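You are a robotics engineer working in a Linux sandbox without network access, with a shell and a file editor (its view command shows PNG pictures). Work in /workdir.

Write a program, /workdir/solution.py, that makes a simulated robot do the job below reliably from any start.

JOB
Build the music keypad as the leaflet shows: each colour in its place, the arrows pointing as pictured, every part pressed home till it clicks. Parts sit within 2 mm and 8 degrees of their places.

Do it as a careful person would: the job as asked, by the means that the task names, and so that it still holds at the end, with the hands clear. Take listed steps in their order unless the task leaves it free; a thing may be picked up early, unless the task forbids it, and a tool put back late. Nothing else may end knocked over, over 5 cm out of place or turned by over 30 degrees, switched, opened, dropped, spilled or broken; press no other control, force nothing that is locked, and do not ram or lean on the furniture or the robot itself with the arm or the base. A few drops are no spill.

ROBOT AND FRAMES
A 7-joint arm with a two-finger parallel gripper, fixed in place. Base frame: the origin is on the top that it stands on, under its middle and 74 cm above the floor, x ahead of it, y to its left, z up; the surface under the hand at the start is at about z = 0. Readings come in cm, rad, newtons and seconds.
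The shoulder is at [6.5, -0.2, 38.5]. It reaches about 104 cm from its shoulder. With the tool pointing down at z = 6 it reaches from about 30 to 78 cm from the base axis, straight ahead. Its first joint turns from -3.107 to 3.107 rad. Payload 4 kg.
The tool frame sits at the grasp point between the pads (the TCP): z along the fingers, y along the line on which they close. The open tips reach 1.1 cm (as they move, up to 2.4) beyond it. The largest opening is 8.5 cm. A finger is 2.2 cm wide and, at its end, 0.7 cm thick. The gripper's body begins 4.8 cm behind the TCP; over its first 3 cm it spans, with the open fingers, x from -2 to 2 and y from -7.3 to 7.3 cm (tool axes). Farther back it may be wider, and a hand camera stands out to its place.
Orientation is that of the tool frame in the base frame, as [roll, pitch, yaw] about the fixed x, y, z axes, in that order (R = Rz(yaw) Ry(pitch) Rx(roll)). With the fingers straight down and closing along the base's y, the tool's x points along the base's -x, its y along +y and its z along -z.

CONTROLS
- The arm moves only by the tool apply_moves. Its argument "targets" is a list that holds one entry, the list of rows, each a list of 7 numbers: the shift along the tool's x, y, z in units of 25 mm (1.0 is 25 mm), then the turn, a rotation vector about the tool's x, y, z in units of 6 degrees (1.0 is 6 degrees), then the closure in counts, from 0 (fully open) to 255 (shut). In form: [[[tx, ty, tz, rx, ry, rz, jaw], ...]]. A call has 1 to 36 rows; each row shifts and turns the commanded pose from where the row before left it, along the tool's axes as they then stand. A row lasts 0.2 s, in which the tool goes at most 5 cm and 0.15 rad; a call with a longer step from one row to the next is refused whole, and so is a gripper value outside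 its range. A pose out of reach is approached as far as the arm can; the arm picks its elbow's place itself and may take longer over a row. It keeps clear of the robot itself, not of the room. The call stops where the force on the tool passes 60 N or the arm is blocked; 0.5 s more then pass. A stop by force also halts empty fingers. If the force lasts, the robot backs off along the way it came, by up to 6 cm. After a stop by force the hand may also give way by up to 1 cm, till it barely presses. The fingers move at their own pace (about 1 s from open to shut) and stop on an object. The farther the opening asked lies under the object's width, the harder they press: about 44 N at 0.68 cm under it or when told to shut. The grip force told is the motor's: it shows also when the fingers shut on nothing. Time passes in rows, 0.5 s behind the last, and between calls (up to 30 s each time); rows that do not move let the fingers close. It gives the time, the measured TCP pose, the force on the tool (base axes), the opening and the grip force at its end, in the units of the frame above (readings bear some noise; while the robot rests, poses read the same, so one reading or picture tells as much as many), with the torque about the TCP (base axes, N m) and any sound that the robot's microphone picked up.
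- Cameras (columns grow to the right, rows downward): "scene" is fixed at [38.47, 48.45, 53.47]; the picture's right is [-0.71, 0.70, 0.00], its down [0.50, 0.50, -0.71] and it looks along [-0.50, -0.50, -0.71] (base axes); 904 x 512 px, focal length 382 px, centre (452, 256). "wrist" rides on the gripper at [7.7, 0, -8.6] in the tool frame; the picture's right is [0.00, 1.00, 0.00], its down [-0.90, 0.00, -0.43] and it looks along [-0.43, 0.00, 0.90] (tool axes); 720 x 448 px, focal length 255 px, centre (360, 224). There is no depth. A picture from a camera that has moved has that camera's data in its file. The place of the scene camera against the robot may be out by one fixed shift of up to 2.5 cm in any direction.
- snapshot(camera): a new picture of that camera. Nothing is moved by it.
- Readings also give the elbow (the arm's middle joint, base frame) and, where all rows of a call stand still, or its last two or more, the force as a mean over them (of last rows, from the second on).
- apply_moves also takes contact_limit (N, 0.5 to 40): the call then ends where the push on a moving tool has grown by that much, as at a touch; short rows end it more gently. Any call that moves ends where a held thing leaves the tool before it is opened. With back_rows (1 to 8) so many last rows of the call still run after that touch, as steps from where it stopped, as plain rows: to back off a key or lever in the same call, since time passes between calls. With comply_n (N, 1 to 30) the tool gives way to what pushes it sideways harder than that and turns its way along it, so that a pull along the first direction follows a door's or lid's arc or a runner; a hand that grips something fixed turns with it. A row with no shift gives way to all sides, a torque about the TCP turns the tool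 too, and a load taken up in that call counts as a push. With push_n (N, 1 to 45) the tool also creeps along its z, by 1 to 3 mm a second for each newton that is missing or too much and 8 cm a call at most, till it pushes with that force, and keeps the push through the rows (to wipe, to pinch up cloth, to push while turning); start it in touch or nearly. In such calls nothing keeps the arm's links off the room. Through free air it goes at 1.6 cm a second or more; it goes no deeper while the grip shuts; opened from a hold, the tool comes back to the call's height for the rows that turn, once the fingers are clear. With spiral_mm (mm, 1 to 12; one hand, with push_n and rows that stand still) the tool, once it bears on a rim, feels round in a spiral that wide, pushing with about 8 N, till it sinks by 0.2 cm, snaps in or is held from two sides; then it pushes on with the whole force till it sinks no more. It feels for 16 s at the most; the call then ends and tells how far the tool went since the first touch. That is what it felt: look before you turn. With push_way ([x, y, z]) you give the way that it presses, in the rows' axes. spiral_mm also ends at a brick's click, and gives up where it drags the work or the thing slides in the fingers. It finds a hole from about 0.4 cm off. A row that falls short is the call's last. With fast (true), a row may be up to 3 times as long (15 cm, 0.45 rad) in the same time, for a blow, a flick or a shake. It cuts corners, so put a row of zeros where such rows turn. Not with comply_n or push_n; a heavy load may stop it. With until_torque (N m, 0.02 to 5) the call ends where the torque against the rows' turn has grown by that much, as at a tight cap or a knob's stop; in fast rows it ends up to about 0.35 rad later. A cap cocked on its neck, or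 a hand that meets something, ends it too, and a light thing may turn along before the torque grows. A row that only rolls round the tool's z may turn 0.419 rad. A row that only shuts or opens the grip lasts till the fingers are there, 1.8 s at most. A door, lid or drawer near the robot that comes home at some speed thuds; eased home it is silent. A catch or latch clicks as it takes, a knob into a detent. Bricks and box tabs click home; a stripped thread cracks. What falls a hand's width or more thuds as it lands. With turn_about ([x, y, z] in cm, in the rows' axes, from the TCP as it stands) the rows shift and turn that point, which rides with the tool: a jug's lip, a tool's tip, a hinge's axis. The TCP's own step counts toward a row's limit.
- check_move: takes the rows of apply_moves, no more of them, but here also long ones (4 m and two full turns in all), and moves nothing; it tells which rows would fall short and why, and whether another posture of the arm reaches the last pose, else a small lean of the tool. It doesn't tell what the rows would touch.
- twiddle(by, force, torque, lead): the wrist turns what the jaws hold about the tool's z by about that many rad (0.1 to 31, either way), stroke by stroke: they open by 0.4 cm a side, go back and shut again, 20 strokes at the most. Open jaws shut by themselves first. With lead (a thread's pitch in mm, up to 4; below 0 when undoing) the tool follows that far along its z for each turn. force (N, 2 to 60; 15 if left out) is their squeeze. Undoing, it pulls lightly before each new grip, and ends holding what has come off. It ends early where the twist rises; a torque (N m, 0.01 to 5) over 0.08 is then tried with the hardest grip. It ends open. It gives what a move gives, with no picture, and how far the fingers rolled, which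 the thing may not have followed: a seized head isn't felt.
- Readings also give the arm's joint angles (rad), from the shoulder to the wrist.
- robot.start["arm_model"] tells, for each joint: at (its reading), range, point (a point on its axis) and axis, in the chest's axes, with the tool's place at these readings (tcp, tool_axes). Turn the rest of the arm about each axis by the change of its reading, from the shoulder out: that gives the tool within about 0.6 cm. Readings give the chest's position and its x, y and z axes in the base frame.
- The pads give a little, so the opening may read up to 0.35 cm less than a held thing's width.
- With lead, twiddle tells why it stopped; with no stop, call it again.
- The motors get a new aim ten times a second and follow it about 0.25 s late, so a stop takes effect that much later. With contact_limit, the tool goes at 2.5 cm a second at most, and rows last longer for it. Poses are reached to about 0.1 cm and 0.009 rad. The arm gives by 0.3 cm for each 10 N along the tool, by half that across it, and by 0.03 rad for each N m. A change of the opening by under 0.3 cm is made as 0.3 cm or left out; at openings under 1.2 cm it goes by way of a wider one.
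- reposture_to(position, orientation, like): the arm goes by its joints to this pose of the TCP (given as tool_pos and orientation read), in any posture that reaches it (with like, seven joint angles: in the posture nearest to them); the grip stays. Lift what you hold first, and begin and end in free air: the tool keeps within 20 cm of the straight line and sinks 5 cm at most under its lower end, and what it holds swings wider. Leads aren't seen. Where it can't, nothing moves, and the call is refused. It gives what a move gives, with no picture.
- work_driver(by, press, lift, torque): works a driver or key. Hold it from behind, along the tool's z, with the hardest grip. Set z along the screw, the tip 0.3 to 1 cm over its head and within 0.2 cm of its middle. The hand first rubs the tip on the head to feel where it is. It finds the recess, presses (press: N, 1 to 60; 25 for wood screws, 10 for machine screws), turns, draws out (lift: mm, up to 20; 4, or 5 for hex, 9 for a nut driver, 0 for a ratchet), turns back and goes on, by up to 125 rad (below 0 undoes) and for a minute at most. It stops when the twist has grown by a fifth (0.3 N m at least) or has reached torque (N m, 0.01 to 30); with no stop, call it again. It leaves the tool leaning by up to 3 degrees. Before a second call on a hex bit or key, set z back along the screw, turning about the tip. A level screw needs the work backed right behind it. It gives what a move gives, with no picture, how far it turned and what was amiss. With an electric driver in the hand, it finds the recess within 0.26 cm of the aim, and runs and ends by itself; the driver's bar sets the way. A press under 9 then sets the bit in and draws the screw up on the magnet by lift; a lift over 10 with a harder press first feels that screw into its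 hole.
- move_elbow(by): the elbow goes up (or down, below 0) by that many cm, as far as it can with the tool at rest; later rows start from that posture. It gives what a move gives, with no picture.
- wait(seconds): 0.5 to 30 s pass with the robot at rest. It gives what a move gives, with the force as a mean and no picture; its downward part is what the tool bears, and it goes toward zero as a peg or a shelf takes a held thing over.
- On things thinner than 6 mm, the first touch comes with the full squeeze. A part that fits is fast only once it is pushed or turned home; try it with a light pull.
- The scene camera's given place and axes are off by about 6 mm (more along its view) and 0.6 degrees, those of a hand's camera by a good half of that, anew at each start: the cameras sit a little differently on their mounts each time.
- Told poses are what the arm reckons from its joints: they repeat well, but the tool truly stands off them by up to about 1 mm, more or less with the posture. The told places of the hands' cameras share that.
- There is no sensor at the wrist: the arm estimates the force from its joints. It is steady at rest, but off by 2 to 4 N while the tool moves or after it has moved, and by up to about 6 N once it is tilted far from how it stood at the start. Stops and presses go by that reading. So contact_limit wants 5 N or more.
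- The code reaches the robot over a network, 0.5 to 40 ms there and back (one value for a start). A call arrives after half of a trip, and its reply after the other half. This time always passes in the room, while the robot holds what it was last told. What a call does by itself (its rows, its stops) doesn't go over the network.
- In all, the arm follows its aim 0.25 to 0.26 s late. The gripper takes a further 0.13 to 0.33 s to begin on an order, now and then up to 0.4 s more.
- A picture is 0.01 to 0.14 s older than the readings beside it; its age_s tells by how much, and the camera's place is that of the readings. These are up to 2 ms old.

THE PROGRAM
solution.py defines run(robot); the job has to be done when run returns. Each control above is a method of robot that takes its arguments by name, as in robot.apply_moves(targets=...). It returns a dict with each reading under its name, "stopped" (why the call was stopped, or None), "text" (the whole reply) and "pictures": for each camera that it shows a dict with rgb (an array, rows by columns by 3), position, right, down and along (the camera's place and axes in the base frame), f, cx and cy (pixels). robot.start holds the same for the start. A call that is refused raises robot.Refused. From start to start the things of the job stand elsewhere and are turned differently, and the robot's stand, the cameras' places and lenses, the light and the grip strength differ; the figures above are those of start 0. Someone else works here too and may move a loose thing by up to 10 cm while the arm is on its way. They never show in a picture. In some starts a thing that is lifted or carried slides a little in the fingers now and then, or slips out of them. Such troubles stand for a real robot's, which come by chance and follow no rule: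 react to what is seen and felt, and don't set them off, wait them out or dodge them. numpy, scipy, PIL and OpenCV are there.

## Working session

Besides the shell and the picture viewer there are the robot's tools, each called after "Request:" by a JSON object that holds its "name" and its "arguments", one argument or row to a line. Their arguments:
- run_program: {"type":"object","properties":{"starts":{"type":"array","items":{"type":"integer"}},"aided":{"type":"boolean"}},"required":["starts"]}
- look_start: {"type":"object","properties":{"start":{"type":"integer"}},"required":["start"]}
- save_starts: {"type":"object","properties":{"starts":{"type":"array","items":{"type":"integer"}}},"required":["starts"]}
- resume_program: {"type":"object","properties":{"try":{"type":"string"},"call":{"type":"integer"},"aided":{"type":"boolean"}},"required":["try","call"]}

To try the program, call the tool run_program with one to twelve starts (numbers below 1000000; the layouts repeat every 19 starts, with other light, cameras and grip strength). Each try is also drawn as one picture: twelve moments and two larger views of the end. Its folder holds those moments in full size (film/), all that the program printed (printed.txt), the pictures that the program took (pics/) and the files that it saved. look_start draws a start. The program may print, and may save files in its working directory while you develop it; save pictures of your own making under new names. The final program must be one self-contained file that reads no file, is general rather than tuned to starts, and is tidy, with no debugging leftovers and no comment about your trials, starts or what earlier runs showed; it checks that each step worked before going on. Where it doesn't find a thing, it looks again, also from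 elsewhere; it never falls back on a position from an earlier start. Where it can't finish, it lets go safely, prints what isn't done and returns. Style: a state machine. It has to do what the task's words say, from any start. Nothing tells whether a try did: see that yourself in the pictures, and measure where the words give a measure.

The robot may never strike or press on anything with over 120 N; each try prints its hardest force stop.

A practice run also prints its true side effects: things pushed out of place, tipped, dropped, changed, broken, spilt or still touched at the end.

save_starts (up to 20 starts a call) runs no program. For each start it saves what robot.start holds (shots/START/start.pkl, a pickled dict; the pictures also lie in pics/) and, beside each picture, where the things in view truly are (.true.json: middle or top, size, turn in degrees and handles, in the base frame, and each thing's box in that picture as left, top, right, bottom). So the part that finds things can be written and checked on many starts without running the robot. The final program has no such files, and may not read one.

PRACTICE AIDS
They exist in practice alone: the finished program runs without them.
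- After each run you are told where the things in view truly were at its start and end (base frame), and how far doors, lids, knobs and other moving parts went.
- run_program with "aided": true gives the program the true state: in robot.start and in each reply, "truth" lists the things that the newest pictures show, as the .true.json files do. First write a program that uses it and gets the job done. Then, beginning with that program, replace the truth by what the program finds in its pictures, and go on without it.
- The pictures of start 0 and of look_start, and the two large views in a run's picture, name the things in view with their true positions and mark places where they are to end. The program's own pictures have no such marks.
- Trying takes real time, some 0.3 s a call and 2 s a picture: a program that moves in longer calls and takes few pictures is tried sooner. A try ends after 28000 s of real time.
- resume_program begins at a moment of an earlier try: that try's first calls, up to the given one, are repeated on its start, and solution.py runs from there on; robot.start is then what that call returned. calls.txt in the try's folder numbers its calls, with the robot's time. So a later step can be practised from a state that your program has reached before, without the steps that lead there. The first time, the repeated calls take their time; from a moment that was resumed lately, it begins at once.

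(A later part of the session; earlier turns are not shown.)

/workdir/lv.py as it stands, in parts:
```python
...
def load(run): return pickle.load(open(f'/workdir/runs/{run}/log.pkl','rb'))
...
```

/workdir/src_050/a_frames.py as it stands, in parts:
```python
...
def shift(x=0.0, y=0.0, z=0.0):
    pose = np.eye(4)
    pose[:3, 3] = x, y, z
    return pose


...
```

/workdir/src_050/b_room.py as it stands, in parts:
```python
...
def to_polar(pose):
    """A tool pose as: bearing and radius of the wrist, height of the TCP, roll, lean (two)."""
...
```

Request:
{"name": "run_program", "arguments": {
  "starts": [401,402,403,404,405,406,407,408,409,410,411,412]
}}

```text
start 401: the program ran to its end; ended at 454 s after 321 calls; force stops 0; side effects: none; picture: runs/050_start401/film.png
truly, at the start (base frame, cm): keypad case middle [45.3, 9.5, 1.4], turned -101.0 degrees; blue key switch middle [55.1, 16.2, 0.9], turned 66.0 degrees; teal key cap middle [50.8, 24.3, 0.5], turned 26.0 degrees; red key switch middle [13.4, 27.0, 0.9], turned -18.0 degrees; white key cap middle [59.2, 23.5, 0.5], turned -156.0 degrees; yellow key switch middle [34.7, 11.6, 0.9], turned 84.0 degrees; pink key cap middle [49.4, 19.7, 0.5], turned -37.0 degrees; green key switch middle [24.8, -1.2, 0.9], turned -138.0 degrees; orange key cap middle [29.6, 20.0, 0.5], turned 161.0 degrees; volume knob middle [56.7, -3.4, 0.8], turned -173.0 degrees; keypad leaflet middle [29.4, 44.0, 13.3], turned 6.0 degrees; switch holder middle [19.1, 14.5, 0.4], turned -2.0 degrees
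truly, at the end (base frame, cm): keypad case middle [45.3, 9.5, 1.4], turned -101.0 degrees; teal key cap middle [46.1, 13.6, 2.9], turned -101.0 degrees; white key cap middle [45.7, 11.7, 2.9], turned -101.0 degrees; pink key cap middle [45.4, 9.8, 2.9], turned 169.0 degrees; orange key cap middle [45.0, 7.9, 2.9], turned -100.0 degrees; volume knob middle [44.5, 5.2, 2.5], turned 86.0 degrees; switch holder middle [19.1, 14.5, 0.4], turned -2.0 degrees; keypad leaflet middle [29.4, 44.0, 13.3], turned 6.0 degrees
The keypad is built.

start 402: the program ran to its end; ended at 398 s after 288 calls; force stops 0; side effects: none; picture: runs/050_start402/film.png
truly, at the start (base frame, cm): keypad case middle [26.6, 29.5, 1.4], turned -117.0 degrees; blue key switch middle [3.0, 24.2, 0.9], turned -142.0 degrees; teal key cap middle [37.1, 5.2, 0.5], turned 96.0 degrees; red key switch middle [30.9, 19.1, 0.9], turned 39.0 degrees; white key cap middle [23.6, 16.9, 0.5], turned 118.0 degrees; yellow key switch middle [29.5, 9.3, 0.9], turned 58.0 degrees; pink key cap middle [58.7, 10.0, 0.5], turned -36.0 degrees; green key switch middle [22.3, 9.0, 0.9], turned 79.0 degrees; orange key cap middle [33.2, -3.8, 0.5], turned 172.0 degrees; volume knob middle [31.1, 14.0, 0.8], turned 57.0 degrees; keypad leaflet middle [33.1, 47.7, 13.3], turned -6.0 degrees; switch holder middle [12.2, 17.5, 0.4], turned -6.0 degrees
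truly, at the end (base frame, cm): keypad case middle [26.7, 29.5, 1.4], turned -117.0 degrees; teal key cap middle [28.5, 33.2, 2.9], turned -116.0 degrees; white key cap middle [27.7, 31.5, 2.9], turned -117.0 degrees; pink key cap middle [26.8, 29.8, 2.9], turned -27.0 degrees; orange key cap middle [25.9, 28.1, 2.9], turned -117.0 degrees; volume knob middle [24.7, 25.6, 2.5], turned 97.0 degrees; switch holder middle [12.2, 17.5, 0.4], turned -6.0 degrees; keypad leaflet middle [33.1, 47.7, 13.3], turned -6.0 degrees
The keypad is built.

start 403: the program ran to its end; ended at 333 s after 266 calls; force stops 0; side effects: none; picture: runs/050_start403/film.png
truly, at the start (base frame, cm): keypad case middle [37.4, 15.9, 1.4], turned 23.0 degrees; blue key switch middle [21.8, 22.4, 0.9], turned 100.0 degrees; teal key cap middle [36.9, -5.9, 0.5], turned -69.0 degrees; red key switch middle [49.6, 9.2, 0.9], turned 99.0 degrees; white key cap middle [35.1, 5.1, 0.5], turned 148.0 degrees; yellow key switch middle [47.8, 21.8, 0.9], turned 99.0 degrees; pink key cap middle [49.5, 14.0, 0.5], turned 86.0 degrees; green key switch middle [55.2, 6.0, 0.9], turned 12.0 degrees; orange key cap middle [58.7, 15.1, 0.5], turned -83.0 degrees; volume knob middle [40.5, 2.9, 0.8], turned -34.0 degrees; keypad leaflet middle [47.9, 42.2, 13.3], turned -12.0 degrees; switch holder middle [22.0, 14.2, 0.4], turned -4.0 degrees
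truly, at the end (base frame, cm): keypad case middle [37.4, 15.9, 1.4], turned 23.0 degrees; teal key cap middle [33.6, 14.3, 2.9], turned 23.0 degrees; white key cap middle [35.4, 15.1, 2.9], turned 23.0 degrees; pink key cap middle [37.1, 15.8, 2.9], turned 113.0 degrees; orange key cap middle [38.9, 16.6, 2.9], turned 23.0 degrees; volume knob middle [41.4, 17.6, 2.5], turned -18.0 degrees; switch holder middle [22.0, 14.2, 0.4], turned -4.0 degrees; keypad leaflet middle [47.9, 42.2, 13.3], turned -12.0 degrees
The keypad is built.

start 404: the program ran to its end; ended at 419 s after 307 calls; force stops 0; side effects: none; picture: runs/050_start404/film.png
truly, at the start (base frame, cm): keypad case middle [26.5, 22.4, 1.4], turned -7.0 degrees; blue key switch middle [25.2, 14.3, 0.9], turned 113.0 degrees; teal key cap middle [45.6, 2.1, 0.5], turned -27.0 degrees; red key switch middle [36.7, 22.9, 0.9], turned 79.0 degrees; white key cap middle [38.8, 27.6, 0.5], turned -132.0 degrees; yellow key switch middle [32.5, 11.2, 0.9], turned -111.0 degrees; pink key cap middle [16.4, 21.7, 0.5], turned -107.0 degrees; green key switch middle [16.0, 10.2, 0.9], turned -49.0 degrees; orange key cap middle [39.4, 37.3, 0.5], turned -68.0 degrees; volume knob middle [31.3, 32.8, 0.8], turned 13.0 degrees
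truly, at the end (base frame, cm): keypad case middle [26.5, 22.4, 1.4], turned -7.0 degrees; teal key cap middle [22.5, 22.9, 2.9], turned -8.0 degrees; white key cap middle [24.4, 22.7, 2.9], turned -8.0 degrees; pink key cap middle [26.2, 22.4, 2.9], turned 173.0 degrees; orange key cap middle [28.1, 22.2, 2.9], turned -7.0 degrees; volume knob middle [30.9, 21.8, 2.5], turned -39.0 degrees; switch holder middle [4.9, 18.8, 0.4], turned 5.0 degrees; keypad leaflet middle [8.2, 47.2, 13.3], turned 4.0 degrees
The keypad is built.

start 405: the program ran to its end; ended at 359 s after 265 calls; force stops 0; side effects: none; picture: runs/050_start405/film.png
truly, at the start (base frame, cm): keypad case middle [34.0, -22.0, 1.4], turned -75.0 degrees; blue key switch middle [19.2, -38.4, 0.9], turned 54.0 degrees; teal key cap middle [3.5, -26.7, 0.5], turned 17.0 degrees; red key switch middle [23.0, -37.2, 0.9], turned -85.0 degrees; white key cap middle [20.5, -23.1, 0.5], turned -48.0 degrees; yellow key switch middle [14.6, -29.6, 0.9], turned 13.0 degrees; pink key cap middle [8.6, -49.7, 0.5], turned -144.0 degrees; green key switch middle [6.8, -36.1, 0.9], turned -142.0 degrees; orange key cap middle [19.9, -47.1, 0.5], turned -164.0 degrees; volume knob middle [31.5, -43.0, 0.8], turned 16.0 degrees
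truly, at the end (base frame, cm): keypad case middle [34.2, -22.0, 1.4], turned -75.0 degrees; teal key cap middle [33.1, -18.0, 2.9], turned -76.0 degrees; white key cap middle [33.6, -19.8, 2.9], turned -76.0 degrees; pink key cap middle [34.1, -21.7, 2.9], turned -166.0 degrees; orange key cap middle [34.6, -23.5, 2.9], turned -75.0 degrees; volume knob middle [35.3, -26.2, 2.5], turned -7.0 degrees; switch holder middle [18.8, -14.0, 0.4], turned -89.0 degrees; keypad leaflet middle [50.6, -26.9, 13.3], turned -89.0 degrees
The keypad is built.

start 406: the program ran to its end; ended at 384 s after 309 calls; force stops 0; side effects: none; picture: runs/050_start406/film.png
truly, at the start (base frame, cm): keypad case middle [57.3, 6.4, 1.4], turned 21.0 degrees; blue key switch middle [51.0, -3.1, 0.9], turned 99.0 degrees; teal key cap middle [72.3, 12.6, 0.5], turned -179.0 degrees; red key switch middle [68.4, -1.9, 0.9], turned 67.0 degrees; white key cap middle [54.5, -9.8, 0.5], turned -62.0 degrees; yellow key switch middle [69.2, 8.6, 0.9], turned -107.0 degrees; pink key cap middle [75.6, -5.2, 0.5], turned 46.0 degrees; green key switch middle [38.3, 12.6, 0.9], turned 83.0 degrees; orange key cap middle [48.8, -16.1, 0.5], turned -75.0 degrees; volume knob middle [55.1, -4.1, 0.8], turned -68.0 degrees; keypad leaflet middle [50.2, 30.4, 13.3], turned 0.0 degrees; switch holder middle [39.9, 2.7, 0.4], turned 0.0 degrees
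truly, at the end (base frame, cm): keypad case middle [57.4, 6.5, 1.4], turned 21.0 degrees; teal key cap middle [53.6, 5.0, 2.9], turned 21.0 degrees; white key cap middle [55.4, 5.7, 2.9], turned 21.0 degrees; pink key cap middle [57.2, 6.4, 2.9], turned 111.0 degrees; orange key cap middle [58.9, 7.1, 2.9], turned 21.0 degrees; volume knob middle [61.5, 8.0, 2.5], turned -40.0 degrees; switch holder middle [39.9, 2.7, 0.4], turned 0.0 degrees; keypad leaflet middle [50.2, 30.4, 13.3], turned 0.0 degrees
insert: the teal cap slid in the fingers
The keypad is built.

start 407: the program ran to its end; ended at 405 s after 302 calls; force stops 0; side effects: none; picture: runs/050_start407/film.png
truly, at the start (base frame, cm): keypad case middle [14.6, -31.6, 1.4], turned -56.0 degrees; blue key switch middle [25.5, -9.8, 0.9], turned 1.0 degrees; teal key cap middle [41.0, -26.0, 0.5], turned -106.0 degrees; red key switch middle [28.2, -13.1, 0.9], turned 6.0 degrees; white key cap middle [24.9, -28.7, 0.5], turned 128.0 degrees; yellow key switch middle [38.7, -14.2, 0.9], turned -21.0 degrees; pink key cap middle [20.7, -18.1, 0.5], turned -69.0 degrees; green key switch middle [19.8, -9.1, 0.9], turned 125.0 degrees; orange key cap middle [44.5, -33.0, 0.5], turned -43.0 degrees; volume knob middle [27.3, -4.1, 0.8], turned 114.0 degrees; keypad leaflet middle [51.2, 5.0, 13.3], turned -40.0 degrees
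truly, at the end (base frame, cm): keypad case middle [14.7, -31.6, 1.4], turned -56.0 degrees; teal key cap middle [12.4, -28.2, 2.9], turned -56.0 degrees; white key cap middle [13.4, -29.8, 2.9], turned -56.0 degrees; pink key cap middle [14.5, -31.4, 2.9], turned -57.0 degrees; orange key cap middle [15.5, -33.0, 2.9], turned -56.0 degrees; volume knob middle [17.1, -35.3, 2.5], turned 65.0 degrees; switch holder middle [17.7, 3.5, 0.4], turned -49.0 degrees
The keypad is built.

start 408: the program ran to its end; ended at 374 s after 284 calls; force stops 0; side effects: none; picture: runs/050_start408/film.png
truly, at the start (base frame, cm): keypad case middle [47.9, 38.9, 1.4], turned -68.0 degrees; blue key switch middle [51.9, 27.6, 0.9], turned -100.0 degrees; teal key cap middle [57.1, 18.2, 0.5], turned -178.0 degrees; red key switch middle [53.1, 17.0, 0.9], turned 117.0 degrees; yellow key switch middle [59.8, 32.8, 0.9], turned -78.0 degrees; pink key cap middle [61.4, 21.0, 0.5], turned 178.0 degrees; green key switch middle [48.4, 24.3, 0.9], turned -106.0 degrees; orange key cap middle [43.0, 27.2, 0.5], turned -110.0 degrees; volume knob middle [68.2, 17.9, 0.8], turned 43.0 degrees
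truly, at the end (base frame, cm): keypad case middle [47.9, 39.0, 1.4], turned -68.0 degrees; teal key cap middle [46.3, 42.8, 2.9], turned -68.0 degrees; white key cap middle [47.0, 41.1, 2.9], turned -68.0 degrees; pink key cap middle [47.8, 39.3, 2.9], turned 112.0 degrees; orange key cap middle [48.5, 37.5, 2.9], turned -68.0 degrees; volume knob middle [49.5, 34.9, 2.5], turned -47.0 degrees; switch holder middle [35.0, 27.3, 0.4], turned 5.0 degrees; keypad leaflet middle [55.7, 60.5, 13.3], turned 9.0 degrees
The keypad is built.

start 409: the program ran to its end; ended at 463 s after 336 calls; force stops 0; side effects: none; picture: runs/050_start409/film.png
truly, at the start (base frame, cm): keypad case middle [44.7, 32.0, 1.4], turned -168.0 degrees; blue key switch middle [32.9, 21.3, 0.9], turned 151.0 degrees; teal key cap middle [41.9, 1.2, 0.5], turned 28.0 degrees; red key switch middle [37.1, 7.2, 0.9], turned 87.0 degrees; white key cap middle [47.1, 7.8, 0.5], turned -11.0 degrees; yellow key switch middle [57.9, 18.7, 0.9], turned 174.0 degrees; pink key cap middle [54.4, 28.0, 0.5], turned 39.0 degrees; green key switch middle [40.0, 16.6, 0.9], turned -166.0 degrees; orange key cap middle [24.6, 32.6, 0.5], turned 27.0 degrees; volume knob middle [63.6, 17.5, 0.8], turned -113.0 degrees
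truly, at the end (base frame, cm): keypad case middle [44.8, 32.1, 1.4], turned -168.0 degrees; teal key cap middle [48.8, 32.9, 2.9], turned -168.0 degrees; white key cap middle [46.9, 32.5, 2.9], turned -170.0 degrees; pink key cap middle [45.1, 32.1, 2.9], turned 12.0 degrees; orange key cap middle [43.2, 31.8, 2.9], turned -168.0 degrees; volume knob middle [40.5, 31.2, 2.5], turned -124.0 degrees; keypad leaflet middle [42.2, 50.0, 13.3], turned -8.0 degrees; switch holder middle [22.1, 22.3, 0.4], turned -4.0 degrees
insert: the blue switch slid in the fingers
The keypad is built.

start 410: the program ran to its end; ended at 649 s after 428 calls; force stops 0; side effects: none; picture: runs/050_start410/film.png
truly, at the start (base frame, cm): keypad case middle [23.2, 32.9, 1.4], turned 98.0 degrees; blue key switch middle [34.9, 13.9, 0.9], turned 48.0 degrees; teal key cap middle [30.2, 29.0, 0.5], turned -140.0 degrees; red key switch middle [30.4, 14.0, 0.9], turned 61.0 degrees; white key cap middle [34.5, 33.9, 0.5], turned 49.0 degrees; yellow key switch middle [23.4, 12.1, 0.9], turned -83.0 degrees; pink key cap middle [47.2, 15.6, 0.5], turned -177.0 degrees; green key switch middle [35.5, 19.8, 0.9], turned 13.0 degrees; orange key cap middle [53.9, 26.8, 0.5], turned -111.0 degrees; volume knob middle [38.3, 25.9, 0.8], turned -62.0 degrees; keypad leaflet middle [30.9, 54.1, 13.3], turned 6.0 degrees; switch holder middle [11.3, 25.4, 0.4], turned 0.0 degrees
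truly, at the end (base frame, cm): keypad case middle [23.1, 33.0, 1.4], turned 97.0 degrees; teal key cap middle [23.6, 28.9, 2.9], turned 97.0 degrees; white key cap middle [23.4, 30.8, 2.9], turned 97.0 degrees; pink key cap middle [23.1, 32.7, 2.9], turned -83.0 degrees; orange key cap middle [22.9, 34.6, 2.9], turned 97.0 degrees; volume knob middle [22.5, 37.3, 2.5], turned -10.0 degrees; switch holder middle [11.3, 25.4, 0.4], turned 0.0 degrees; keypad leaflet middle [30.9, 54.1, 13.3], turned 6.0 degrees
carry: the red switch slipped out
carry: the red switch slipped out
carry: the teal cap slipped out
carry: the teal cap slipped out
The keypad is built.

start 411: the program ran to its end; ended at 374 s after 290 calls; force stops 0; side effects: none; picture: runs/050_start411/film.png
truly, at the start (base frame, cm): keypad case middle [33.8, 24.9, 1.4], turned 57.0 degrees; blue key switch middle [29.5, 12.7, 0.9], turned 179.0 degrees; teal key cap middle [52.4, 7.3, 0.5], turned 128.0 degrees; red key switch middle [19.7, -3.6, 0.9], turned 67.0 degrees; white key cap middle [44.6, -3.2, 0.5], turned 71.0 degrees; yellow key switch middle [27.5, 6.6, 0.9], turned -82.0 degrees; pink key cap middle [51.4, 23.0, 0.5], turned 108.0 degrees; green key switch middle [25.7, 12.5, 0.9], turned 133.0 degrees; orange key cap middle [46.4, 6.3, 0.5], turned -2.0 degrees; volume knob middle [33.8, 9.8, 0.8], turned -150.0 degrees
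truly, at the end (base frame, cm): keypad case middle [33.9, 24.8, 1.4], turned 58.0 degrees; teal key cap middle [31.7, 21.4, 2.9], turned 58.0 degrees; white key cap middle [32.7, 23.0, 2.9], turned 58.0 degrees; pink key cap middle [33.7, 24.6, 2.9], turned 148.0 degrees; orange key cap middle [34.7, 26.2, 2.9], turned 57.0 degrees; volume knob middle [36.2, 28.5, 2.5], turned -114.0 degrees; keypad leaflet middle [34.4, 43.9, 13.3], turned -5.0 degrees; switch holder middle [13.9, 14.4, 0.4], turned -6.0 degrees
The keypad is built.

start 412: the program ran to its end; ended at 448 s after 334 calls; force stops 0; side effects: none; picture: runs/050_start412/film.png
truly, at the start (base frame, cm): keypad case middle [39.6, 34.5, 1.4], turned -116.0 degrees; blue key switch middle [46.4, 27.8, 0.9], turned 98.0 degrees; teal key cap middle [47.1, 13.4, 0.5], turned 59.0 degrees; red key switch middle [44.5, 20.2, 0.9], turned 3.0 degrees; white key cap middle [49.8, 30.3, 0.5], turned 38.0 degrees; yellow key switch middle [53.0, 23.8, 0.9], turned -97.0 degrees; pink key cap middle [54.0, 35.9, 0.5], turned -88.0 degrees; green key switch middle [66.6, 34.8, 0.9], turned -15.0 degrees; volume knob middle [50.7, 49.8, 0.8], turned 36.0 degrees; keypad leaflet middle [22.2, 47.8, 13.3], turned 60.0 degrees; switch holder middle [34.4, 18.0, 0.4], turned 49.0 degrees
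truly, at the end (base frame, cm): keypad case middle [39.6, 34.4, 1.4], turned -117.0 degrees; teal key cap middle [41.5, 38.1, 2.9], turned -116.0 degrees; white key cap middle [40.6, 36.4, 2.9], turned -116.0 degrees; pink key cap middle [39.8, 34.7, 2.9], turned -27.0 degrees; orange key cap middle [38.9, 33.0, 2.9], turned -117.0 degrees; volume knob middle [37.7, 30.5, 2.5], turned 53.0 degrees; switch holder middle [34.4, 18.0, 0.4], turned 49.0 degrees; keypad leaflet middle [22.2, 47.8, 13.3], turned 60.0 degrees
insert: the teal cap slid in the fingers
insert: the pink cap slid in the fingers
The keypad is built.
```

Request:
{"name": "run_program", "arguments": {
  "starts": [413,414,415,416,417,418,419]
}}

```text
start 413: the program ran to its end; ended at 442 s after 340 calls; force stops 0; side effects: none; picture: runs/051_start413/film.png
truly, at the start (base frame, cm): keypad case middle [18.3, -33.5, 1.4], turned -67.0 degrees; blue key switch middle [28.7, -22.6, 0.9], turned 91.0 degrees; teal key cap middle [16.7, -48.7, 0.5], turned 23.0 degrees; red key switch middle [27.4, -31.8, 0.9], turned -96.0 degrees; white key cap middle [6.8, -26.0, 0.5], turned 71.0 degrees; yellow key switch middle [25.4, -40.9, 0.9], turned -23.0 degrees; pink key cap middle [19.4, -52.8, 0.5], turned -7.0 degrees; green key switch middle [-2.0, -40.7, 0.9], turned -5.0 degrees; orange key cap middle [8.2, -38.0, 0.5], turned 78.0 degrees; volume knob middle [10.2, -59.7, 0.8], turned 137.0 degrees; switch holder middle [18.7, -15.5, 0.4], turned -91.0 degrees
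truly, at the end (base frame, cm): keypad case middle [18.3, -33.5, 1.4], turned -68.0 degrees; teal key cap middle [16.7, -29.7, 2.9], turned -68.0 degrees; white key cap middle [17.4, -31.5, 2.9], turned -67.0 degrees; pink key cap middle [18.1, -33.3, 2.9], turned 23.0 degrees; orange key cap middle [18.9, -35.0, 2.9], turned -67.0 degrees; volume knob middle [19.9, -37.6, 2.5], turned 152.0 degrees; switch holder middle [18.7, -15.5, 0.4], turned -91.0 degrees; keypad leaflet middle [45.4, -30.0, 13.3], turned -104.0 degrees
insert: the white cap slid in the fingers
The keypad is built.

start 414: the program ran to its end; ended at 552 s after 380 calls; force stops 0; side effects: none; picture: runs/051_start414/film.png
truly, at the start (base frame, cm): keypad case middle [28.4, -48.0, 1.4], turned -117.0 degrees; blue key switch middle [36.6, -12.9, 0.9], turned -9.0 degrees; teal key cap middle [29.4, -21.8, 0.5], turned 131.0 degrees; red key switch middle [18.6, -25.9, 0.9], turned -46.0 degrees; white key cap middle [31.1, -1.7, 0.5], turned -103.0 degrees; yellow key switch middle [28.6, -28.2, 0.9], turned 171.0 degrees; pink key cap middle [18.6, -21.0, 0.5], turned 7.0 degrees; green key switch middle [19.8, -16.9, 0.9], turned 162.0 degrees; orange key cap middle [17.2, -45.5, 0.5], turned 176.0 degrees; volume knob middle [38.4, -24.4, 0.8], turned 36.0 degrees; keypad leaflet middle [54.9, -23.9, 13.3], turned -93.0 degrees; switch holder middle [24.2, -6.2, 0.4], turned -85.0 degrees
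truly, at the end (base frame, cm): keypad case middle [28.4, -48.0, 1.4], turned -117.0 degrees; teal key cap middle [30.2, -44.3, 2.9], turned -117.0 degrees; white key cap middle [29.3, -46.0, 2.9], turned -116.0 degrees; pink key cap middle [28.5, -47.7, 2.9], turned -27.0 degrees; orange key cap middle [27.6, -49.4, 2.9], turned -117.0 degrees; volume knob middle [26.4, -51.9, 2.5], turned -53.0 degrees; keypad leaflet middle [54.9, -23.9, 13.3], turned -93.0 degrees; switch holder middle [24.2, -6.2, 0.4], turned -85.0 degrees
carry: the teal cap slipped out
carry: the white cap slipped out
insert: the knob slid in the fingers
The keypad is built.

start 415: the program ran to its end; ended at 376 s after 294 calls; force stops 0; side effects: none; picture: runs/051_start415/film.png
truly, at the start (base frame, cm): keypad case middle [34.9, 14.6, 1.4], turned 51.0 degrees; blue key switch middle [2.0, 23.4, 0.9], turned 19.0 degrees; teal key cap middle [48.0, 13.4, 0.5], turned 74.0 degrees; red key switch middle [43.2, 28.5, 0.9], turned 31.0 degrees; white key cap middle [50.4, 25.4, 0.5], turned 139.0 degrees; yellow key switch middle [45.5, 23.6, 0.9], turned 0.0 degrees; pink key cap middle [59.0, 26.5, 0.5], turned 122.0 degrees; green key switch middle [22.2, 34.0, 0.9], turned -51.0 degrees; orange key cap middle [52.6, 19.5, 0.5], turned 39.0 degrees; volume knob middle [30.6, 24.2, 0.8], turned 128.0 degrees; keypad leaflet middle [21.4, 52.6, 13.3], turned 9.0 degrees; switch holder middle [15.3, 22.7, 0.4], turned 3.0 degrees
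truly, at the end (base frame, cm): keypad case middle [34.9, 14.6, 1.4], turned 50.0 degrees; teal key cap middle [32.3, 11.4, 2.9], turned 51.0 degrees; white key cap middle [33.5, 12.9, 2.9], turned 51.0 degrees; pink key cap middle [34.7, 14.4, 2.9], turned 141.0 degrees; orange key cap middle [35.9, 15.8, 2.9], turned 50.0 degrees; volume knob middle [37.7, 18.0, 2.5], turned 133.0 degrees; switch holder middle [15.3, 22.7, 0.4], turned 3.0 degrees; keypad leaflet middle [21.4, 52.6, 13.3], turned 9.0 degrees
The keypad is built.

start 416: the program ran to its end; ended at 666 s after 430 calls; force stops 0; side effects: none; picture: runs/051_start416/film.png
truly, at the start (base frame, cm): keypad case middle [56.5, 45.5, 1.4], turned 120.0 degrees; blue key switch middle [30.5, 47.0, 0.9], turned 9.0 degrees; teal key cap middle [41.0, 32.5, 0.5], turned -173.0 degrees; red key switch middle [49.1, 36.4, 0.9], turned 145.0 degrees; white key cap middle [60.4, 14.1, 0.5], turned 166.0 degrees; yellow key switch middle [48.5, 30.7, 0.9], turned -93.0 degrees; pink key cap middle [72.7, 24.4, 0.5], turned -166.0 degrees; green key switch middle [59.1, 20.6, 0.9], turned 37.0 degrees; orange key cap middle [44.7, 42.1, 0.5], turned -37.0 degrees; volume knob middle [58.4, 30.7, 0.8], turned 124.0 degrees; switch holder middle [31.7, 32.0, 0.4], turned 2.0 degrees; keypad leaflet middle [49.2, 64.4, 13.3], turned 4.0 degrees
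truly, at the end (base frame, cm): keypad case middle [56.4, 44.3, 1.4], turned 121.0 degrees; teal key cap middle [58.5, 40.8, 2.9], turned 121.0 degrees; white key cap middle [57.6, 42.4, 2.9], turned 121.0 degrees; pink key cap middle [56.6, 44.0, 2.9], turned -58.0 degrees; orange key cap middle [55.6, 45.7, 2.9], turned 122.0 degrees; volume knob middle [54.1, 48.0, 2.5], turned -164.0 degrees; keypad leaflet middle [49.2, 64.4, 13.3], turned 4.0 degrees; switch holder middle [31.7, 32.0, 0.4], turned 2.0 degrees
carry: the blue switch slipped out
insert: the teal cap slid in the fingers
insert: the orange cap slid in the fingers
The keypad is built.

start 417: the program ran to its end; ended at 38 s after 75 calls; force stops 0; side effects: none; picture: runs/051_start417/film.png
truly, at the start (base frame, cm): keypad case middle [32.8, 31.6, 1.4], turned 12.0 degrees; blue key switch middle [17.8, 26.2, 0.9], turned 164.0 degrees; teal key cap middle [18.1, 22.7, 0.5], turned 90.0 degrees; white key cap middle [31.3, 10.3, 0.5], turned -161.0 degrees; yellow key switch middle [16.2, 13.1, 0.9], turned 22.0 degrees; pink key cap middle [56.8, 30.1, 0.5], turned -134.0 degrees; green key switch middle [30.2, 5.2, 0.9], turned -17.0 degrees; orange key cap middle [23.2, 31.8, 0.5], turned -52.0 degrees; volume knob middle [31.1, 16.5, 0.8], turned -14.0 degrees; keypad leaflet middle [26.9, 52.6, 13.3], turned -4.0 degrees; switch holder middle [8.7, 22.3, 0.4], turned 6.0 degrees
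truly, at the end (base frame, cm): keypad case middle [32.8, 31.6, 1.4], turned 12.0 degrees; blue key switch middle [17.8, 26.2, 0.9], turned 164.0 degrees; teal key cap middle [18.1, 22.7, 0.5], turned 90.0 degrees; red key switch middle [32.9, 23.4, 0.9], turned -94.0 degrees; white key cap middle [31.3, 10.3, 0.5], turned -161.0 degrees; yellow key switch middle [16.2, 13.1, 0.9], turned 22.0 degrees; pink key cap middle [56.8, 30.1, 0.5], turned -134.0 degrees; green key switch middle [30.2, 5.2, 0.9], turned -17.0 degrees; orange key cap middle [23.2, 31.8, 0.5], turned -52.0 degrees; volume knob middle [31.1, 16.5, 0.8], turned -14.0 degrees; switch holder middle [8.7, 22.3, 0.4], turned 6.0 degrees; keypad leaflet middle [26.9, 52.6, 13.3], turned -4.0 degrees
survey: it found no way there; nothing moved
survey: it found no way there; nothing moved
survey: it found no way there; nothing moved
survey: it found no way there; nothing moved
survey: it found no way there; nothing moved
survey: it found no way there; nothing moved
survey: it found no way there; nothing moved
survey: it found no way there; nothing moved
survey: it found no way there; nothing moved
survey: it found no way there; nothing moved
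survey: it found no way there; nothing moved
survey: it found no way there; nothing moved
survey: it found no way there; nothing moved
survey: it found no way there; nothing moved
survey: it found no way there; nothing moved
survey: it found no way there; nothing moved
survey: it found no way there; nothing moved
survey: it found no way there; nothing moved
survey: it found no way there; nothing moved
survey: it found no way there; nothing moved
survey: it found no way there; nothing moved
survey: it found no way there; nothing moved
survey: it found no way there; nothing moved
survey: it found no way there; nothing moved
survey: it found no way there; nothing moved
Not fitted: blue switch, red switch, yellow switch, green switch, teal cap, white cap, pink cap, orange cap, knob

start 418: the program ran to its end; ended at 704 s after 456 calls; force stops 0; side effects: none; picture: runs/051_start418/film.png
truly, at the start (base frame, cm): keypad case middle [36.1, 1.8, 1.4], turned -93.0 degrees; blue key switch middle [8.8, 29.7, 0.9], turned -116.0 degrees; teal key cap middle [43.0, 20.4, 0.5], turned 178.0 degrees; red key switch middle [25.1, 14.5, 0.9], turned -75.0 degrees; white key cap middle [41.3, 12.2, 0.5], turned -37.0 degrees; yellow key switch middle [26.6, 10.6, 0.9], turned 38.0 degrees; pink key cap middle [26.4, 27.6, 0.5], turned -165.0 degrees; green key switch middle [33.7, 22.0, 0.9], turned 27.0 degrees; orange key cap middle [21.1, 25.1, 0.5], turned 149.0 degrees; volume knob middle [12.5, 23.1, 0.8], turned -35.0 degrees; keypad leaflet middle [17.1, 49.2, 13.3], turned -1.0 degrees
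truly, at the end (base frame, cm): keypad case middle [36.0, 1.8, 1.4], turned -92.0 degrees; teal key cap middle [36.2, 5.9, 2.9], turned -92.0 degrees; white key cap middle [36.1, 4.0, 2.9], turned -92.0 degrees; pink key cap middle [36.0, 2.1, 2.9], turned 88.0 degrees; orange key cap middle [36.0, 0.2, 2.9], turned -93.0 degrees; volume knob middle [35.8, -2.6, 2.5], turned 119.0 degrees; switch holder middle [4.3, 18.1, 0.4], turned 5.0 degrees
carry: the blue switch slipped out
carry: the knob slipped out
grasp: the knob is no longer where it was
grasp: the knob is no longer where it was
grasp: the knob is no longer where it was
The keypad is built.

start 419: the program ran to its end; ended at 409 s after 313 calls; force stops 0; side effects: none; picture: runs/051_start419/film.png
truly, at the start (base frame, cm): keypad case middle [71.8, 16.2, 1.4], turned 154.0 degrees; blue key switch middle [58.1, 33.4, 0.9], turned 76.0 degrees; teal key cap middle [61.5, 1.7, 0.5], turned -19.0 degrees; red key switch middle [54.9, 23.4, 0.9], turned -151.0 degrees; white key cap middle [62.1, 21.5, 0.5], turned -98.0 degrees; yellow key switch middle [59.6, 17.5, 0.9], turned -15.0 degrees; pink key cap middle [46.1, 17.0, 0.5], turned -74.0 degrees; green key switch middle [50.8, 32.6, 0.9], turned -72.0 degrees; orange key cap middle [67.9, 31.0, 0.5], turned -132.0 degrees; volume knob middle [58.0, 12.0, 0.8], turned -11.0 degrees
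truly, at the end (base frame, cm): keypad case middle [71.8, 16.2, 1.4], turned 155.0 degrees; teal key cap middle [75.5, 14.4, 2.9], turned 155.0 degrees; white key cap middle [73.8, 15.2, 2.9], turned 154.0 degrees; pink key cap middle [72.1, 16.1, 2.9], turned -116.0 degrees; orange key cap middle [70.4, 16.9, 2.9], turned 154.0 degrees; volume knob middle [67.9, 18.1, 2.5], turned -51.0 degrees; switch holder middle [40.7, 10.1, 0.4], turned 40.0 degrees; keypad leaflet middle [37.3, 38.7, 13.3], turned 37.0 degrees
calibrate: the case was lost from sight
grasp: the green switch was not gripped well
The keypad is built.
```

```bash
cd /workdir && ls runs/050_start401 runs/050_start401/film; ls runs/050_start401/pics | tail -4; cat runs/050_start410/printed.txt | cut -c1-300
```

```text
runs/050_start401:
calls.txt
film
film.png
pics
printed.txt
solution.py

runs/050_start401/film:
00_0s.png
01_28s.png
02_48s.png
03_79s.png
04_103s.png
05_128s.png
06_167s.png
07_202s.png
08_253s.png
09_315s.png
10_369s.png
11_454s.png
358_wrist.json
358_wrist.png
360_wrist.json
360_wrist.png
carry: the red switch slipped out
carry: the red switch slipped out
carry: the teal cap slipped out
carry: the teal cap slipped out
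The keypad is built.
```

Request:
{"name": "save_starts", "arguments": {
  "starts": [417]
}}

```text
shots/417: start.pkl, pics/000_scene.true.json, pics/000_wrist.true.json
```

View /workdir/runs/051_start417/film.png

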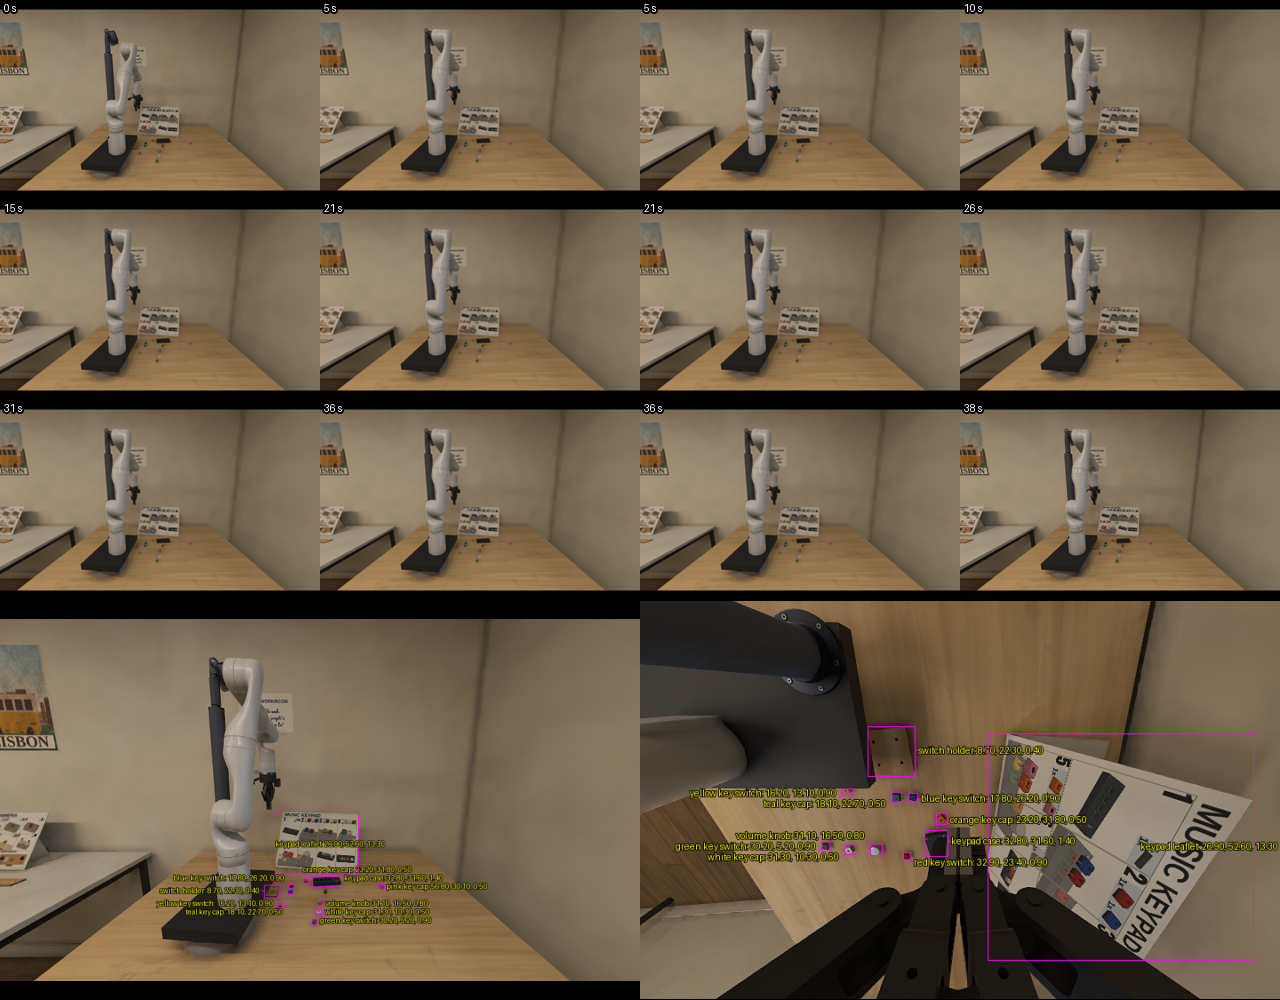

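```bash
cd /workdir && head -12 runs/051_start417/calls.txt; cat > t26.py <<'E'
import pickle, glob, numpy as np, solution as S
from scipy.spatial.transform import Rotation
np.set_printoptions(suppress=True, precision=2, linewidth=200)
for f in sorted(glob.glob('shots/*/start.pkl'), key=lambda f:(int(f.split('/')[1])%19,int(f.split('/')[1]))):
    s=pickle.load(open(f,'rb')); n=int(f.split('/')[1])
    P=S.shift(*s['tool_pos']); P[:3,:3]=Rotation.from_euler('xyz',s['orientation']).as_matrix()
    print(n%19, n, np.array(s['tool_pos']), S.to_polar(P)[:4], np.array(s['joint angles']))
print(s['arm_model'])
E
python3 t26.py
```

```text
1 1.7 s apply_moves
2 2.8 s apply_moves
3 3.6 s apply_moves
4 4.3 s apply_moves
5 5.0 s apply_moves
6 5.8 s apply_moves
7 6.5 s apply_moves
8 7.2 s apply_moves
9 8.0 s apply_moves
10 8.7 s apply_moves
11 9.5 s apply_moves
12 10.2 s apply_moves
0 0 [20.27 41.73 33.8 ] [ 1.24 44.12 33.8   1.9 ] [ 1.19  0.38 -0.07  1.61  0.03  1.15  1.88]
0 19 [54.19  4.48 30.72] [ 0.09 48.27 30.72  3.05] [-0.48  0.72 -1.01  1.5   0.62  1.27  2.53]
0 38 [50.87 19.16 28.18] [ 0.4  48.77 28.18  2.74] [ 0.01  0.63 -0.65  1.54  0.4   1.11  2.4 ]
0 114 [34.16 40.66 30.51] [ 0.96 49.51 30.51  2.18] [ 0.9   0.53 -0.1   1.49  0.06  1.13  2.13]
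0 304 [54.27 -2.75 30.89] [-0.06 48.29 30.89 -3.08] [ 0.67  0.88  1.45  1.55 -0.87  1.49 -2.33]
1 1 [56.73 17.49 24.98] [ 0.33 53.65 24.98  2.81] [-0.01  0.77 -0.64  1.39  0.47  1.13  2.46]
1 20 [ 53.3  -10.67  24.76] [-0.22 48.48 24.76 -2.92] [ 0.26  0.67  0.79  1.63 -0.53  1.07 -2.46]
1 39 [47.31 26.67 34.05] [ 0.57 49.18 34.05  2.57] [ 0.32  0.52 -0.41  1.42  0.21  1.24  2.39]
1 115 [39.42 32.31 29.67] [ 0.77 46.49 29.67  2.37] [ 0.66  0.48 -0.15  1.61  0.08  1.06  2.3 ]
1 229 [28.47 46.29 25.71] [ 1.12 51.44 25.71  2.02] [ 1.04  0.63 -0.12  1.48  0.08  1.04  1.96]
1 305 [51.56 17.25 28.72] [ 0.36 48.71 28.72  2.78] [-0.07  0.64 -0.71  1.53  0.44  1.14  2.41]
2 2 [45.23 19.93 30.95] [ 0.47 43.92 30.95  2.67] [ 0.07  0.47 -0.58  1.66  0.28  1.09  2.41]
2 21 [54.22  3.65 34.78] [ 0.08 48.29 34.78  3.06] [-0.46  0.63 -0.93  1.43  0.51  1.33  2.64]
2 40 [48.4   9.71 35.  ] [ 0.23 43.5  35.    2.92] [-0.46  0.58 -1.1   1.59  0.53  1.3   2.42]
2 116 [ 51.46 -17.4   30.78] [-0.37 48.67 30.78 -2.78] [ 0.07  0.56  0.7   1.53 -0.38  1.19 -2.44]
2 230 [23.75 38.16 28.77] [ 1.13 42.04 28.77  2.01] [ 1.03  0.4  -0.15  1.77  0.07  0.98  1.94]
2 306 [46.84 24.67 34.98] [ 0.54 47.72 34.98  2.6 ] [ 0.24  0.49 -0.48  1.45  0.23  1.25  2.4 ]
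3 3 [41.83 34.67 24.65] [ 0.77 49.87 24.65  2.37] [ 0.7   0.61 -0.11  1.56  0.07  0.98  2.31]
3 22 [22.36 37.12 30.98] [ 1.16 40.58 30.98  1.98] [ 1.08  0.34 -0.09  1.78  0.04  1.02  1.95]
3 41 [31.99 43.96 29.34] [ 1.04 50.99 29.34  2.1 ] [ 0.94  0.58 -0.16  1.45  0.1   1.12  2.03]
3 117 [51.94 15.96 29.89] [ 0.34 48.65 29.89  2.81] [-0.13  0.64 -0.77  1.51  0.47  1.18  2.42]
3 307 [ 48.65 -14.25  32.99] [-0.32 44.97 32.99 -2.82] [ 0.26  0.5   0.89  1.63 -0.41  1.21 -2.43]
4 4 [54.24 -2.77 30.51] [-0.06 48.32 30.51 -3.08] [ 0.67  0.88  1.45  1.56 -0.88  1.48 -2.33]
4 23 [54.28  0.77 27.76] [ 0.02 48.29 27.76  3.13] [-0.55  0.75 -0.99  1.55  0.65  1.2   2.58]
4 42 [ 45.56 -23.42  34.98] [-0.53 45.89 34.98 -2.61] [-0.19  0.43  0.52  1.55 -0.22  1.23 -2.4 ]
4 118 [42.23 33.29 32.34] [ 0.74 49.21 32.34  2.4 ] [ 0.64  0.51 -0.16  1.46  0.08  1.18  2.33]
4 308 [53.57  8.85 28.07] [ 0.18 48.38 28.07  2.96] [-0.35  0.72 -0.93  1.54  0.6   1.19  2.45]
5 5 [10.13 44.46 24.42] [ 1.48 44.6  24.42  1.66] [ 1.4   0.51 -0.1   1.75  0.07  0.88  1.61]
5 24 [45.35 25.25 34.92] [ 0.57 46.74 34.92  2.57] [ 0.29  0.46 -0.43  1.49  0.2   1.23  2.4 ]
5 43 [53.93 -6.6  34.38] [-0.14 48.38 34.38 -3.01] [ 0.39  0.56  0.87  1.48 -0.43  1.31 -2.62]
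5 100 [10.17 46.54 34.7 ] [ 1.48 46.71 34.7   1.66] [ 1.43  0.43 -0.07  1.51  0.03  1.21  1.63]
5 119 [43.66 10.49 34.8 ] [ 0.27 39.1  34.8   2.87] [-0.35  0.37 -0.85  1.74  0.3   1.17  2.57]
5 309 [56.42 -4.44 25.65] [-0.09 50.62 25.65 -3.05] [ 0.39  0.7   0.81  1.54 -0.55  1.13 -2.6 ]
6 6 [  6.17 -51.76  32.44] [-1.57 51.71 32.44 -1.57] [-1.39  0.56  0.31  1.38 -0.17  1.23 -1.44]
6 25 [ 22.11 -40.33  34.6 ] [-1.19 43.4  34.6  -1.95] [-1.14  0.35  0.08  1.63 -0.03  1.16 -1.92]
6 44 [ 25.22 -38.21  27.18] [-1.1  42.79 27.18 -2.04] [-1.03  0.43  0.11  1.78 -0.06  0.94 -1.98]
6 101 [ -5.09 -45.77  32.38] [-1.81 47.11 32.38 -1.33] [-1.77  0.45  0.07  1.54 -0.03  1.15 -1.3 ]
6 310 [ 48.49 -24.34  32.52] [-0.52 49.01 32.52 -2.62] [-0.24  0.51  0.44  1.48 -0.23  1.2  -2.43]
7 7 [53.55  2.32 25.52] [ 0.05 47.54 25.52  3.09] [-0.55  0.8  -1.05  1.61  0.74  1.17  2.47]
7 26 [48.92 23.19 31.8 ] [ 0.5  48.79 31.8   2.65] [ 0.15  0.56 -0.56  1.48  0.31  1.19  2.39]
7 45 [52.14 15.23 31.45] [ 0.32 48.58 31.45  2.82] [-0.18  0.64 -0.85  1.48  0.5   1.24  2.41]
7 102 [ 37.8  -26.02  29.77] [-0.69 41.1  29.77 -2.46] [-0.55  0.36  0.19  1.8  -0.08  1.   -2.37]
7 235 [52.34 12.32 34.38] [ 0.26 48.   34.38  2.88] [-0.28  0.62 -0.92  1.45  0.5   1.32  2.46]
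7 311 [39.99 13.04 34.88] [ 0.37 36.41 34.88  2.78] [-0.33  0.31 -0.89  1.81  0.27  1.15  2.49]
8 8 [  2.17 -47.27  34.37] [-1.65 47.44 34.37 -1.49] [-1.61  0.44  0.07  1.49 -0.03  1.21 -1.46]
8 27 [ 12.9  -48.15  25.6 ] [-1.43 48.66 25.6  -1.71] [-1.33  0.56  0.16  1.6  -0.1   0.99 -1.62]
8 46 [ 21.25 -49.99  25.64] [-1.27 52.26 25.64 -1.87] [-1.24  0.64  0.07  1.46 -0.04  1.05 -1.83]
8 103 [  3.25 -48.28  25.71] [-1.63 48.34 25.71 -1.51] [-1.59  0.56  0.06  1.61 -0.04  0.98 -1.48]
8 312 [ 44.46 -32.42  24.2 ] [-0.7  50.33 24.2  -2.44] [-0.61  0.62  0.15  1.55 -0.11  0.98 -2.35]
9 9 [39.38 23.11 29.2 ] [ 0.61 40.61 29.2   2.54] [ 0.33  0.39 -0.38  1.8   0.17  0.98  2.37]
9 28 [ 53.31 -10.36  25.87] [-0.22 48.43 25.87 -2.93] [ 0.27  0.65  0.78  1.62 -0.5   1.09 -2.49]
9 47 [33.28 33.11 26.27] [ 0.88 42.91 26.27  2.26] [ 0.77  0.45 -0.15  1.78  0.08  0.92  2.18]
9 104 [47.02 27.17 34.26] [ 0.58 49.2  34.26  2.56] [ 0.33  0.52 -0.41  1.42  0.21  1.25  2.38]
9 313 [46.01 25.08 30.3 ] [ 0.56 47.23 30.3   2.58] [ 0.27  0.52 -0.45  1.56  0.24  1.11  2.37]
10 10 [14.56 39.77 31.51] [ 1.36 40.63 31.51  1.78] [ 1.26  0.33 -0.13  1.77  0.05  1.04  1.74]
10 29 [ 54.09 -18.01  30.18] [-0.36 51.3  30.18 -2.78] [ 0.05  0.63  0.71  1.44 -0.43  1.22 -2.43]
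10 48 [ 52.77 -12.02  28.  ] [-0.25 48.29 28.   -2.89] [ 0.24  0.62  0.8   1.59 -0.48  1.13 -2.47]
10 105 [48.16 25.18 32.19] [ 0.54 49.12 32.19  2.6 ] [ 0.23  0.55 -0.49  1.46  0.27  1.2   2.38]
10 314 [26.72 37.45 32.94] [ 1.07 42.82 32.94  2.08] [ 1.    0.36 -0.08  1.68  0.03  1.11  2.05]
11 11 [36.15 38.04 33.53] [ 0.9  48.51 33.53  2.24] [ 0.82  0.48 -0.12  1.47  0.06  1.2   2.19]
11 30 [25.43 40.43 33.67] [ 1.12 44.9  33.67  2.02] [ 1.05  0.4  -0.1   1.59  0.04  1.16  1.98]
11 49 [39.78 30.05 33.87] [ 0.73 45.22 33.87  2.41] [ 0.58  0.41 -0.21  1.57  0.09  1.17  2.33]
11 106 [49.39  9.86 26.69] [ 0.22 44.5  26.69  2.92] [-0.29  0.61 -0.8   1.71  0.49  1.04  2.47]
11 315 [45.54 26.28 25.12] [ 0.59 47.47 25.12  2.56] [ 0.37  0.58 -0.34  1.64  0.22  0.97  2.37]
12 12 [ 50.48 -26.76  29.47] [-0.54 51.92 29.47 -2.6 ] [-0.25  0.61  0.49  1.43 -0.3   1.18 -2.36]
12 31 [ 50.39 -20.39  35.  ] [-0.43 48.84 35.   -2.71] [-0.06  0.51  0.6   1.44 -0.29  1.28 -2.46]
12 50 [ 52.53 -10.31  33.75] [-0.22 47.65 33.75 -2.92] [ 0.34  0.56  0.9   1.52 -0.45  1.28 -2.52]
12 107 [40.87 22.9  24.81] [ 0.58 41.69 24.81  2.57] [ 0.33  0.47 -0.35  1.84  0.21  0.87  2.37]
12 316 [46.86  0.18 34.95] [ 0.   40.86 34.95  3.14] [-0.76  0.55 -1.17  1.67  0.53  1.28  2.62]
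13 13 [57.99 -7.44 24.09] [-0.14 52.52 24.09 -3.  ] [ 0.3   0.76  0.79  1.49 -0.57  1.13 -2.54]
13 32 [30.46 32.33 34.92] [ 0.92 40.56 34.92  2.22] [ 0.84  0.29 -0.11  1.71  0.04  1.15  2.19]
13 51 [51.83  1.62 31.74] [ 0.04 45.74 31.74  3.11] [-0.64  0.75 -1.22  1.57  0.72  1.33  2.47]
13 108 [43.72 15.69 27.23] [ 0.39 40.93 27.23  2.75] [-0.09  0.48 -0.68  1.82  0.36  0.97  2.4 ]
14 14 [-15.05 -43.44  24.92] [-2.02 48.26 24.92 -1.12] [-2.    0.56  0.04  1.62 -0.03  0.96 -1.09]
14 33 [ 45.88 -29.1   34.88] [-0.63 49.4  34.88 -2.51] [-0.44  0.49  0.3   1.42 -0.15  1.26 -2.38]
14 52 [ 21.56 -40.64  34.61] [-1.21 43.53 34.61 -1.94] [-1.15  0.35  0.08  1.62 -0.03  1.17 -1.9 ]
14 109 [  8.71 -45.13  28.12] [-1.51 45.19 28.12 -1.63] [-1.47  0.46  0.07  1.68 -0.04  1.   -1.6 ]
15 15 [ 21.3  -44.52  28.55] [-1.24 47.09 28.55 -1.9 ] [-1.19  0.49  0.08  1.61 -0.04  1.04 -1.86]
15 34 [ 21.11 -50.04  25.77] [-1.28 52.25 25.77 -1.86] [-1.24  0.63  0.07  1.46 -0.04  1.05 -1.82]
15 53 [  0.76 -45.97  28.53] [-1.68 46.26 28.53 -1.46] [-1.66  0.48  0.04  1.64 -0.02  1.02 -1.43]
15 110 [ 28.   -31.91  30.37] [-0.97 38.75 30.37 -2.17] [-0.91  0.3   0.07  1.85 -0.03  0.99 -2.14]
15 300 [ 16.04 -51.9   28.55] [-1.38 52.81 28.55 -1.76] [-1.31  0.61  0.12  1.4  -0.07  1.13 -1.7 ]
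16 16 [27.98 46.57 28.46] [ 1.13 51.45 28.46  2.01] [ 1.05  0.59 -0.12  1.44  0.08  1.11  1.96]
16 35 [36.12 35.78 32.59] [ 0.87 46.76 32.59  2.27] [ 0.78  0.45 -0.13  1.54  0.06  1.15  2.22]
16 54 [36.95 37.09 28.49] [ 0.87 48.27 28.49  2.27] [ 0.79  0.53 -0.13  1.56  0.07  1.06  2.2 ]
16 111 [45.03  9.47 29.95] [ 0.24 40.17 29.95  2.9 ] [-0.37  0.48 -0.86  1.8   0.41  1.06  2.5 ]
16 301 [53.13 27.21 24.6 ] [ 0.52 54.43 24.6   2.62] [ 0.34  0.72 -0.32  1.37  0.24  1.08  2.44]
17 17 [50.84 19.21 33.91] [ 0.4  48.71 33.91  2.74] [ 0.    0.57 -0.67  1.44  0.36  1.26  2.44]
17 36 [46.66 27.9  35.05] [ 0.6  49.27 35.05  2.54] [ 0.38  0.51 -0.36  1.4   0.18  1.26  2.39]
17 55 [52.9  12.51 27.59] [ 0.26 48.48 27.59  2.88] [-0.24  0.7  -0.85  1.55  0.56  1.15  2.41]
17 112 [53.74  8.16 26.55] [ 0.17 48.43 26.55  2.97] [-0.37  0.74 -0.94  1.57  0.64  1.16  2.44]
17 302 [56.3  -9.61 29.22] [-0.19 51.21 29.22 -2.95] [ 0.3   0.69  0.87  1.47 -0.54  1.24 -2.51]
18 18 [41.32 30.5  28.16] [ 0.71 46.66 28.16  2.43] [ 0.6   0.5  -0.16  1.62  0.09  1.02  2.35]
18 37 [ 6.84 46.49 28.62] [ 1.55 46.52 28.62  1.59] [ 1.45  0.49 -0.15  1.62  0.08  1.03  1.52]
18 56 [46.43 28.24 33.58] [ 0.61 49.31 33.58  2.53] [ 0.39  0.52 -0.35  1.43  0.18  1.22  2.38]
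18 113 [48.05 26.78 29.38] [ 0.57 49.77 29.38  2.57] [ 0.31  0.58 -0.42  1.48  0.25  1.13  2.37]
18 303 [28.54 36.81 34.46] [ 1.02 43.18 34.46  2.12] [ 0.95  0.35 -0.09  1.63  0.04  1.16  2.09]
18 417 [ 5.93 44.59 26.62] [ 1.57 44.57 26.62  1.57] [ 1.45  0.48 -0.17  1.72  0.09  0.95  1.48]
{'at': [1.45264, 0.48031, -0.16842, 1.72107, 0.09512, 0.94789, 1.48318], 'range': [[-3.05433, 3.05433], [-2.19911, 2.19911], [-3.05433, 3.05433], [0.03491, 2.53073], [-3.05433, 3.05433], [-2.04204, 2.04204], [-3.05433, 3.05433]], 'point': [[6.0, 0.0, -12.83], [6.53, -0.06, 0.0], [8.31, 9.51, 18.66], [8.82, 19.15, 37.37], [6.71, 35.99, 25.26], [5.94, 44.57, 19.09], [5.92, 44.57, 2.34]], 'axis': [[0.0, 0.0, 1.0], [-0.993, 0.1178, 0.0], [-0.0544, -0.4588, -0.8869], [-0.9965, -0.0315, 0.0775], [0.0709, -0.8093, 0.5831], [-0.9962, -0.087, 0.0003], [0.0004, -0.0004, 1.0]], 'slides': [False, False, False, False, False, False, False], 'tcp': [5.91, 44.58, -11.86], 'tool_axes': [[-1.0, 0.0004, 0.0004], [0.0004, 1.0, 0.0004], [-0.0004, 0.0004, -1.0]]}
```

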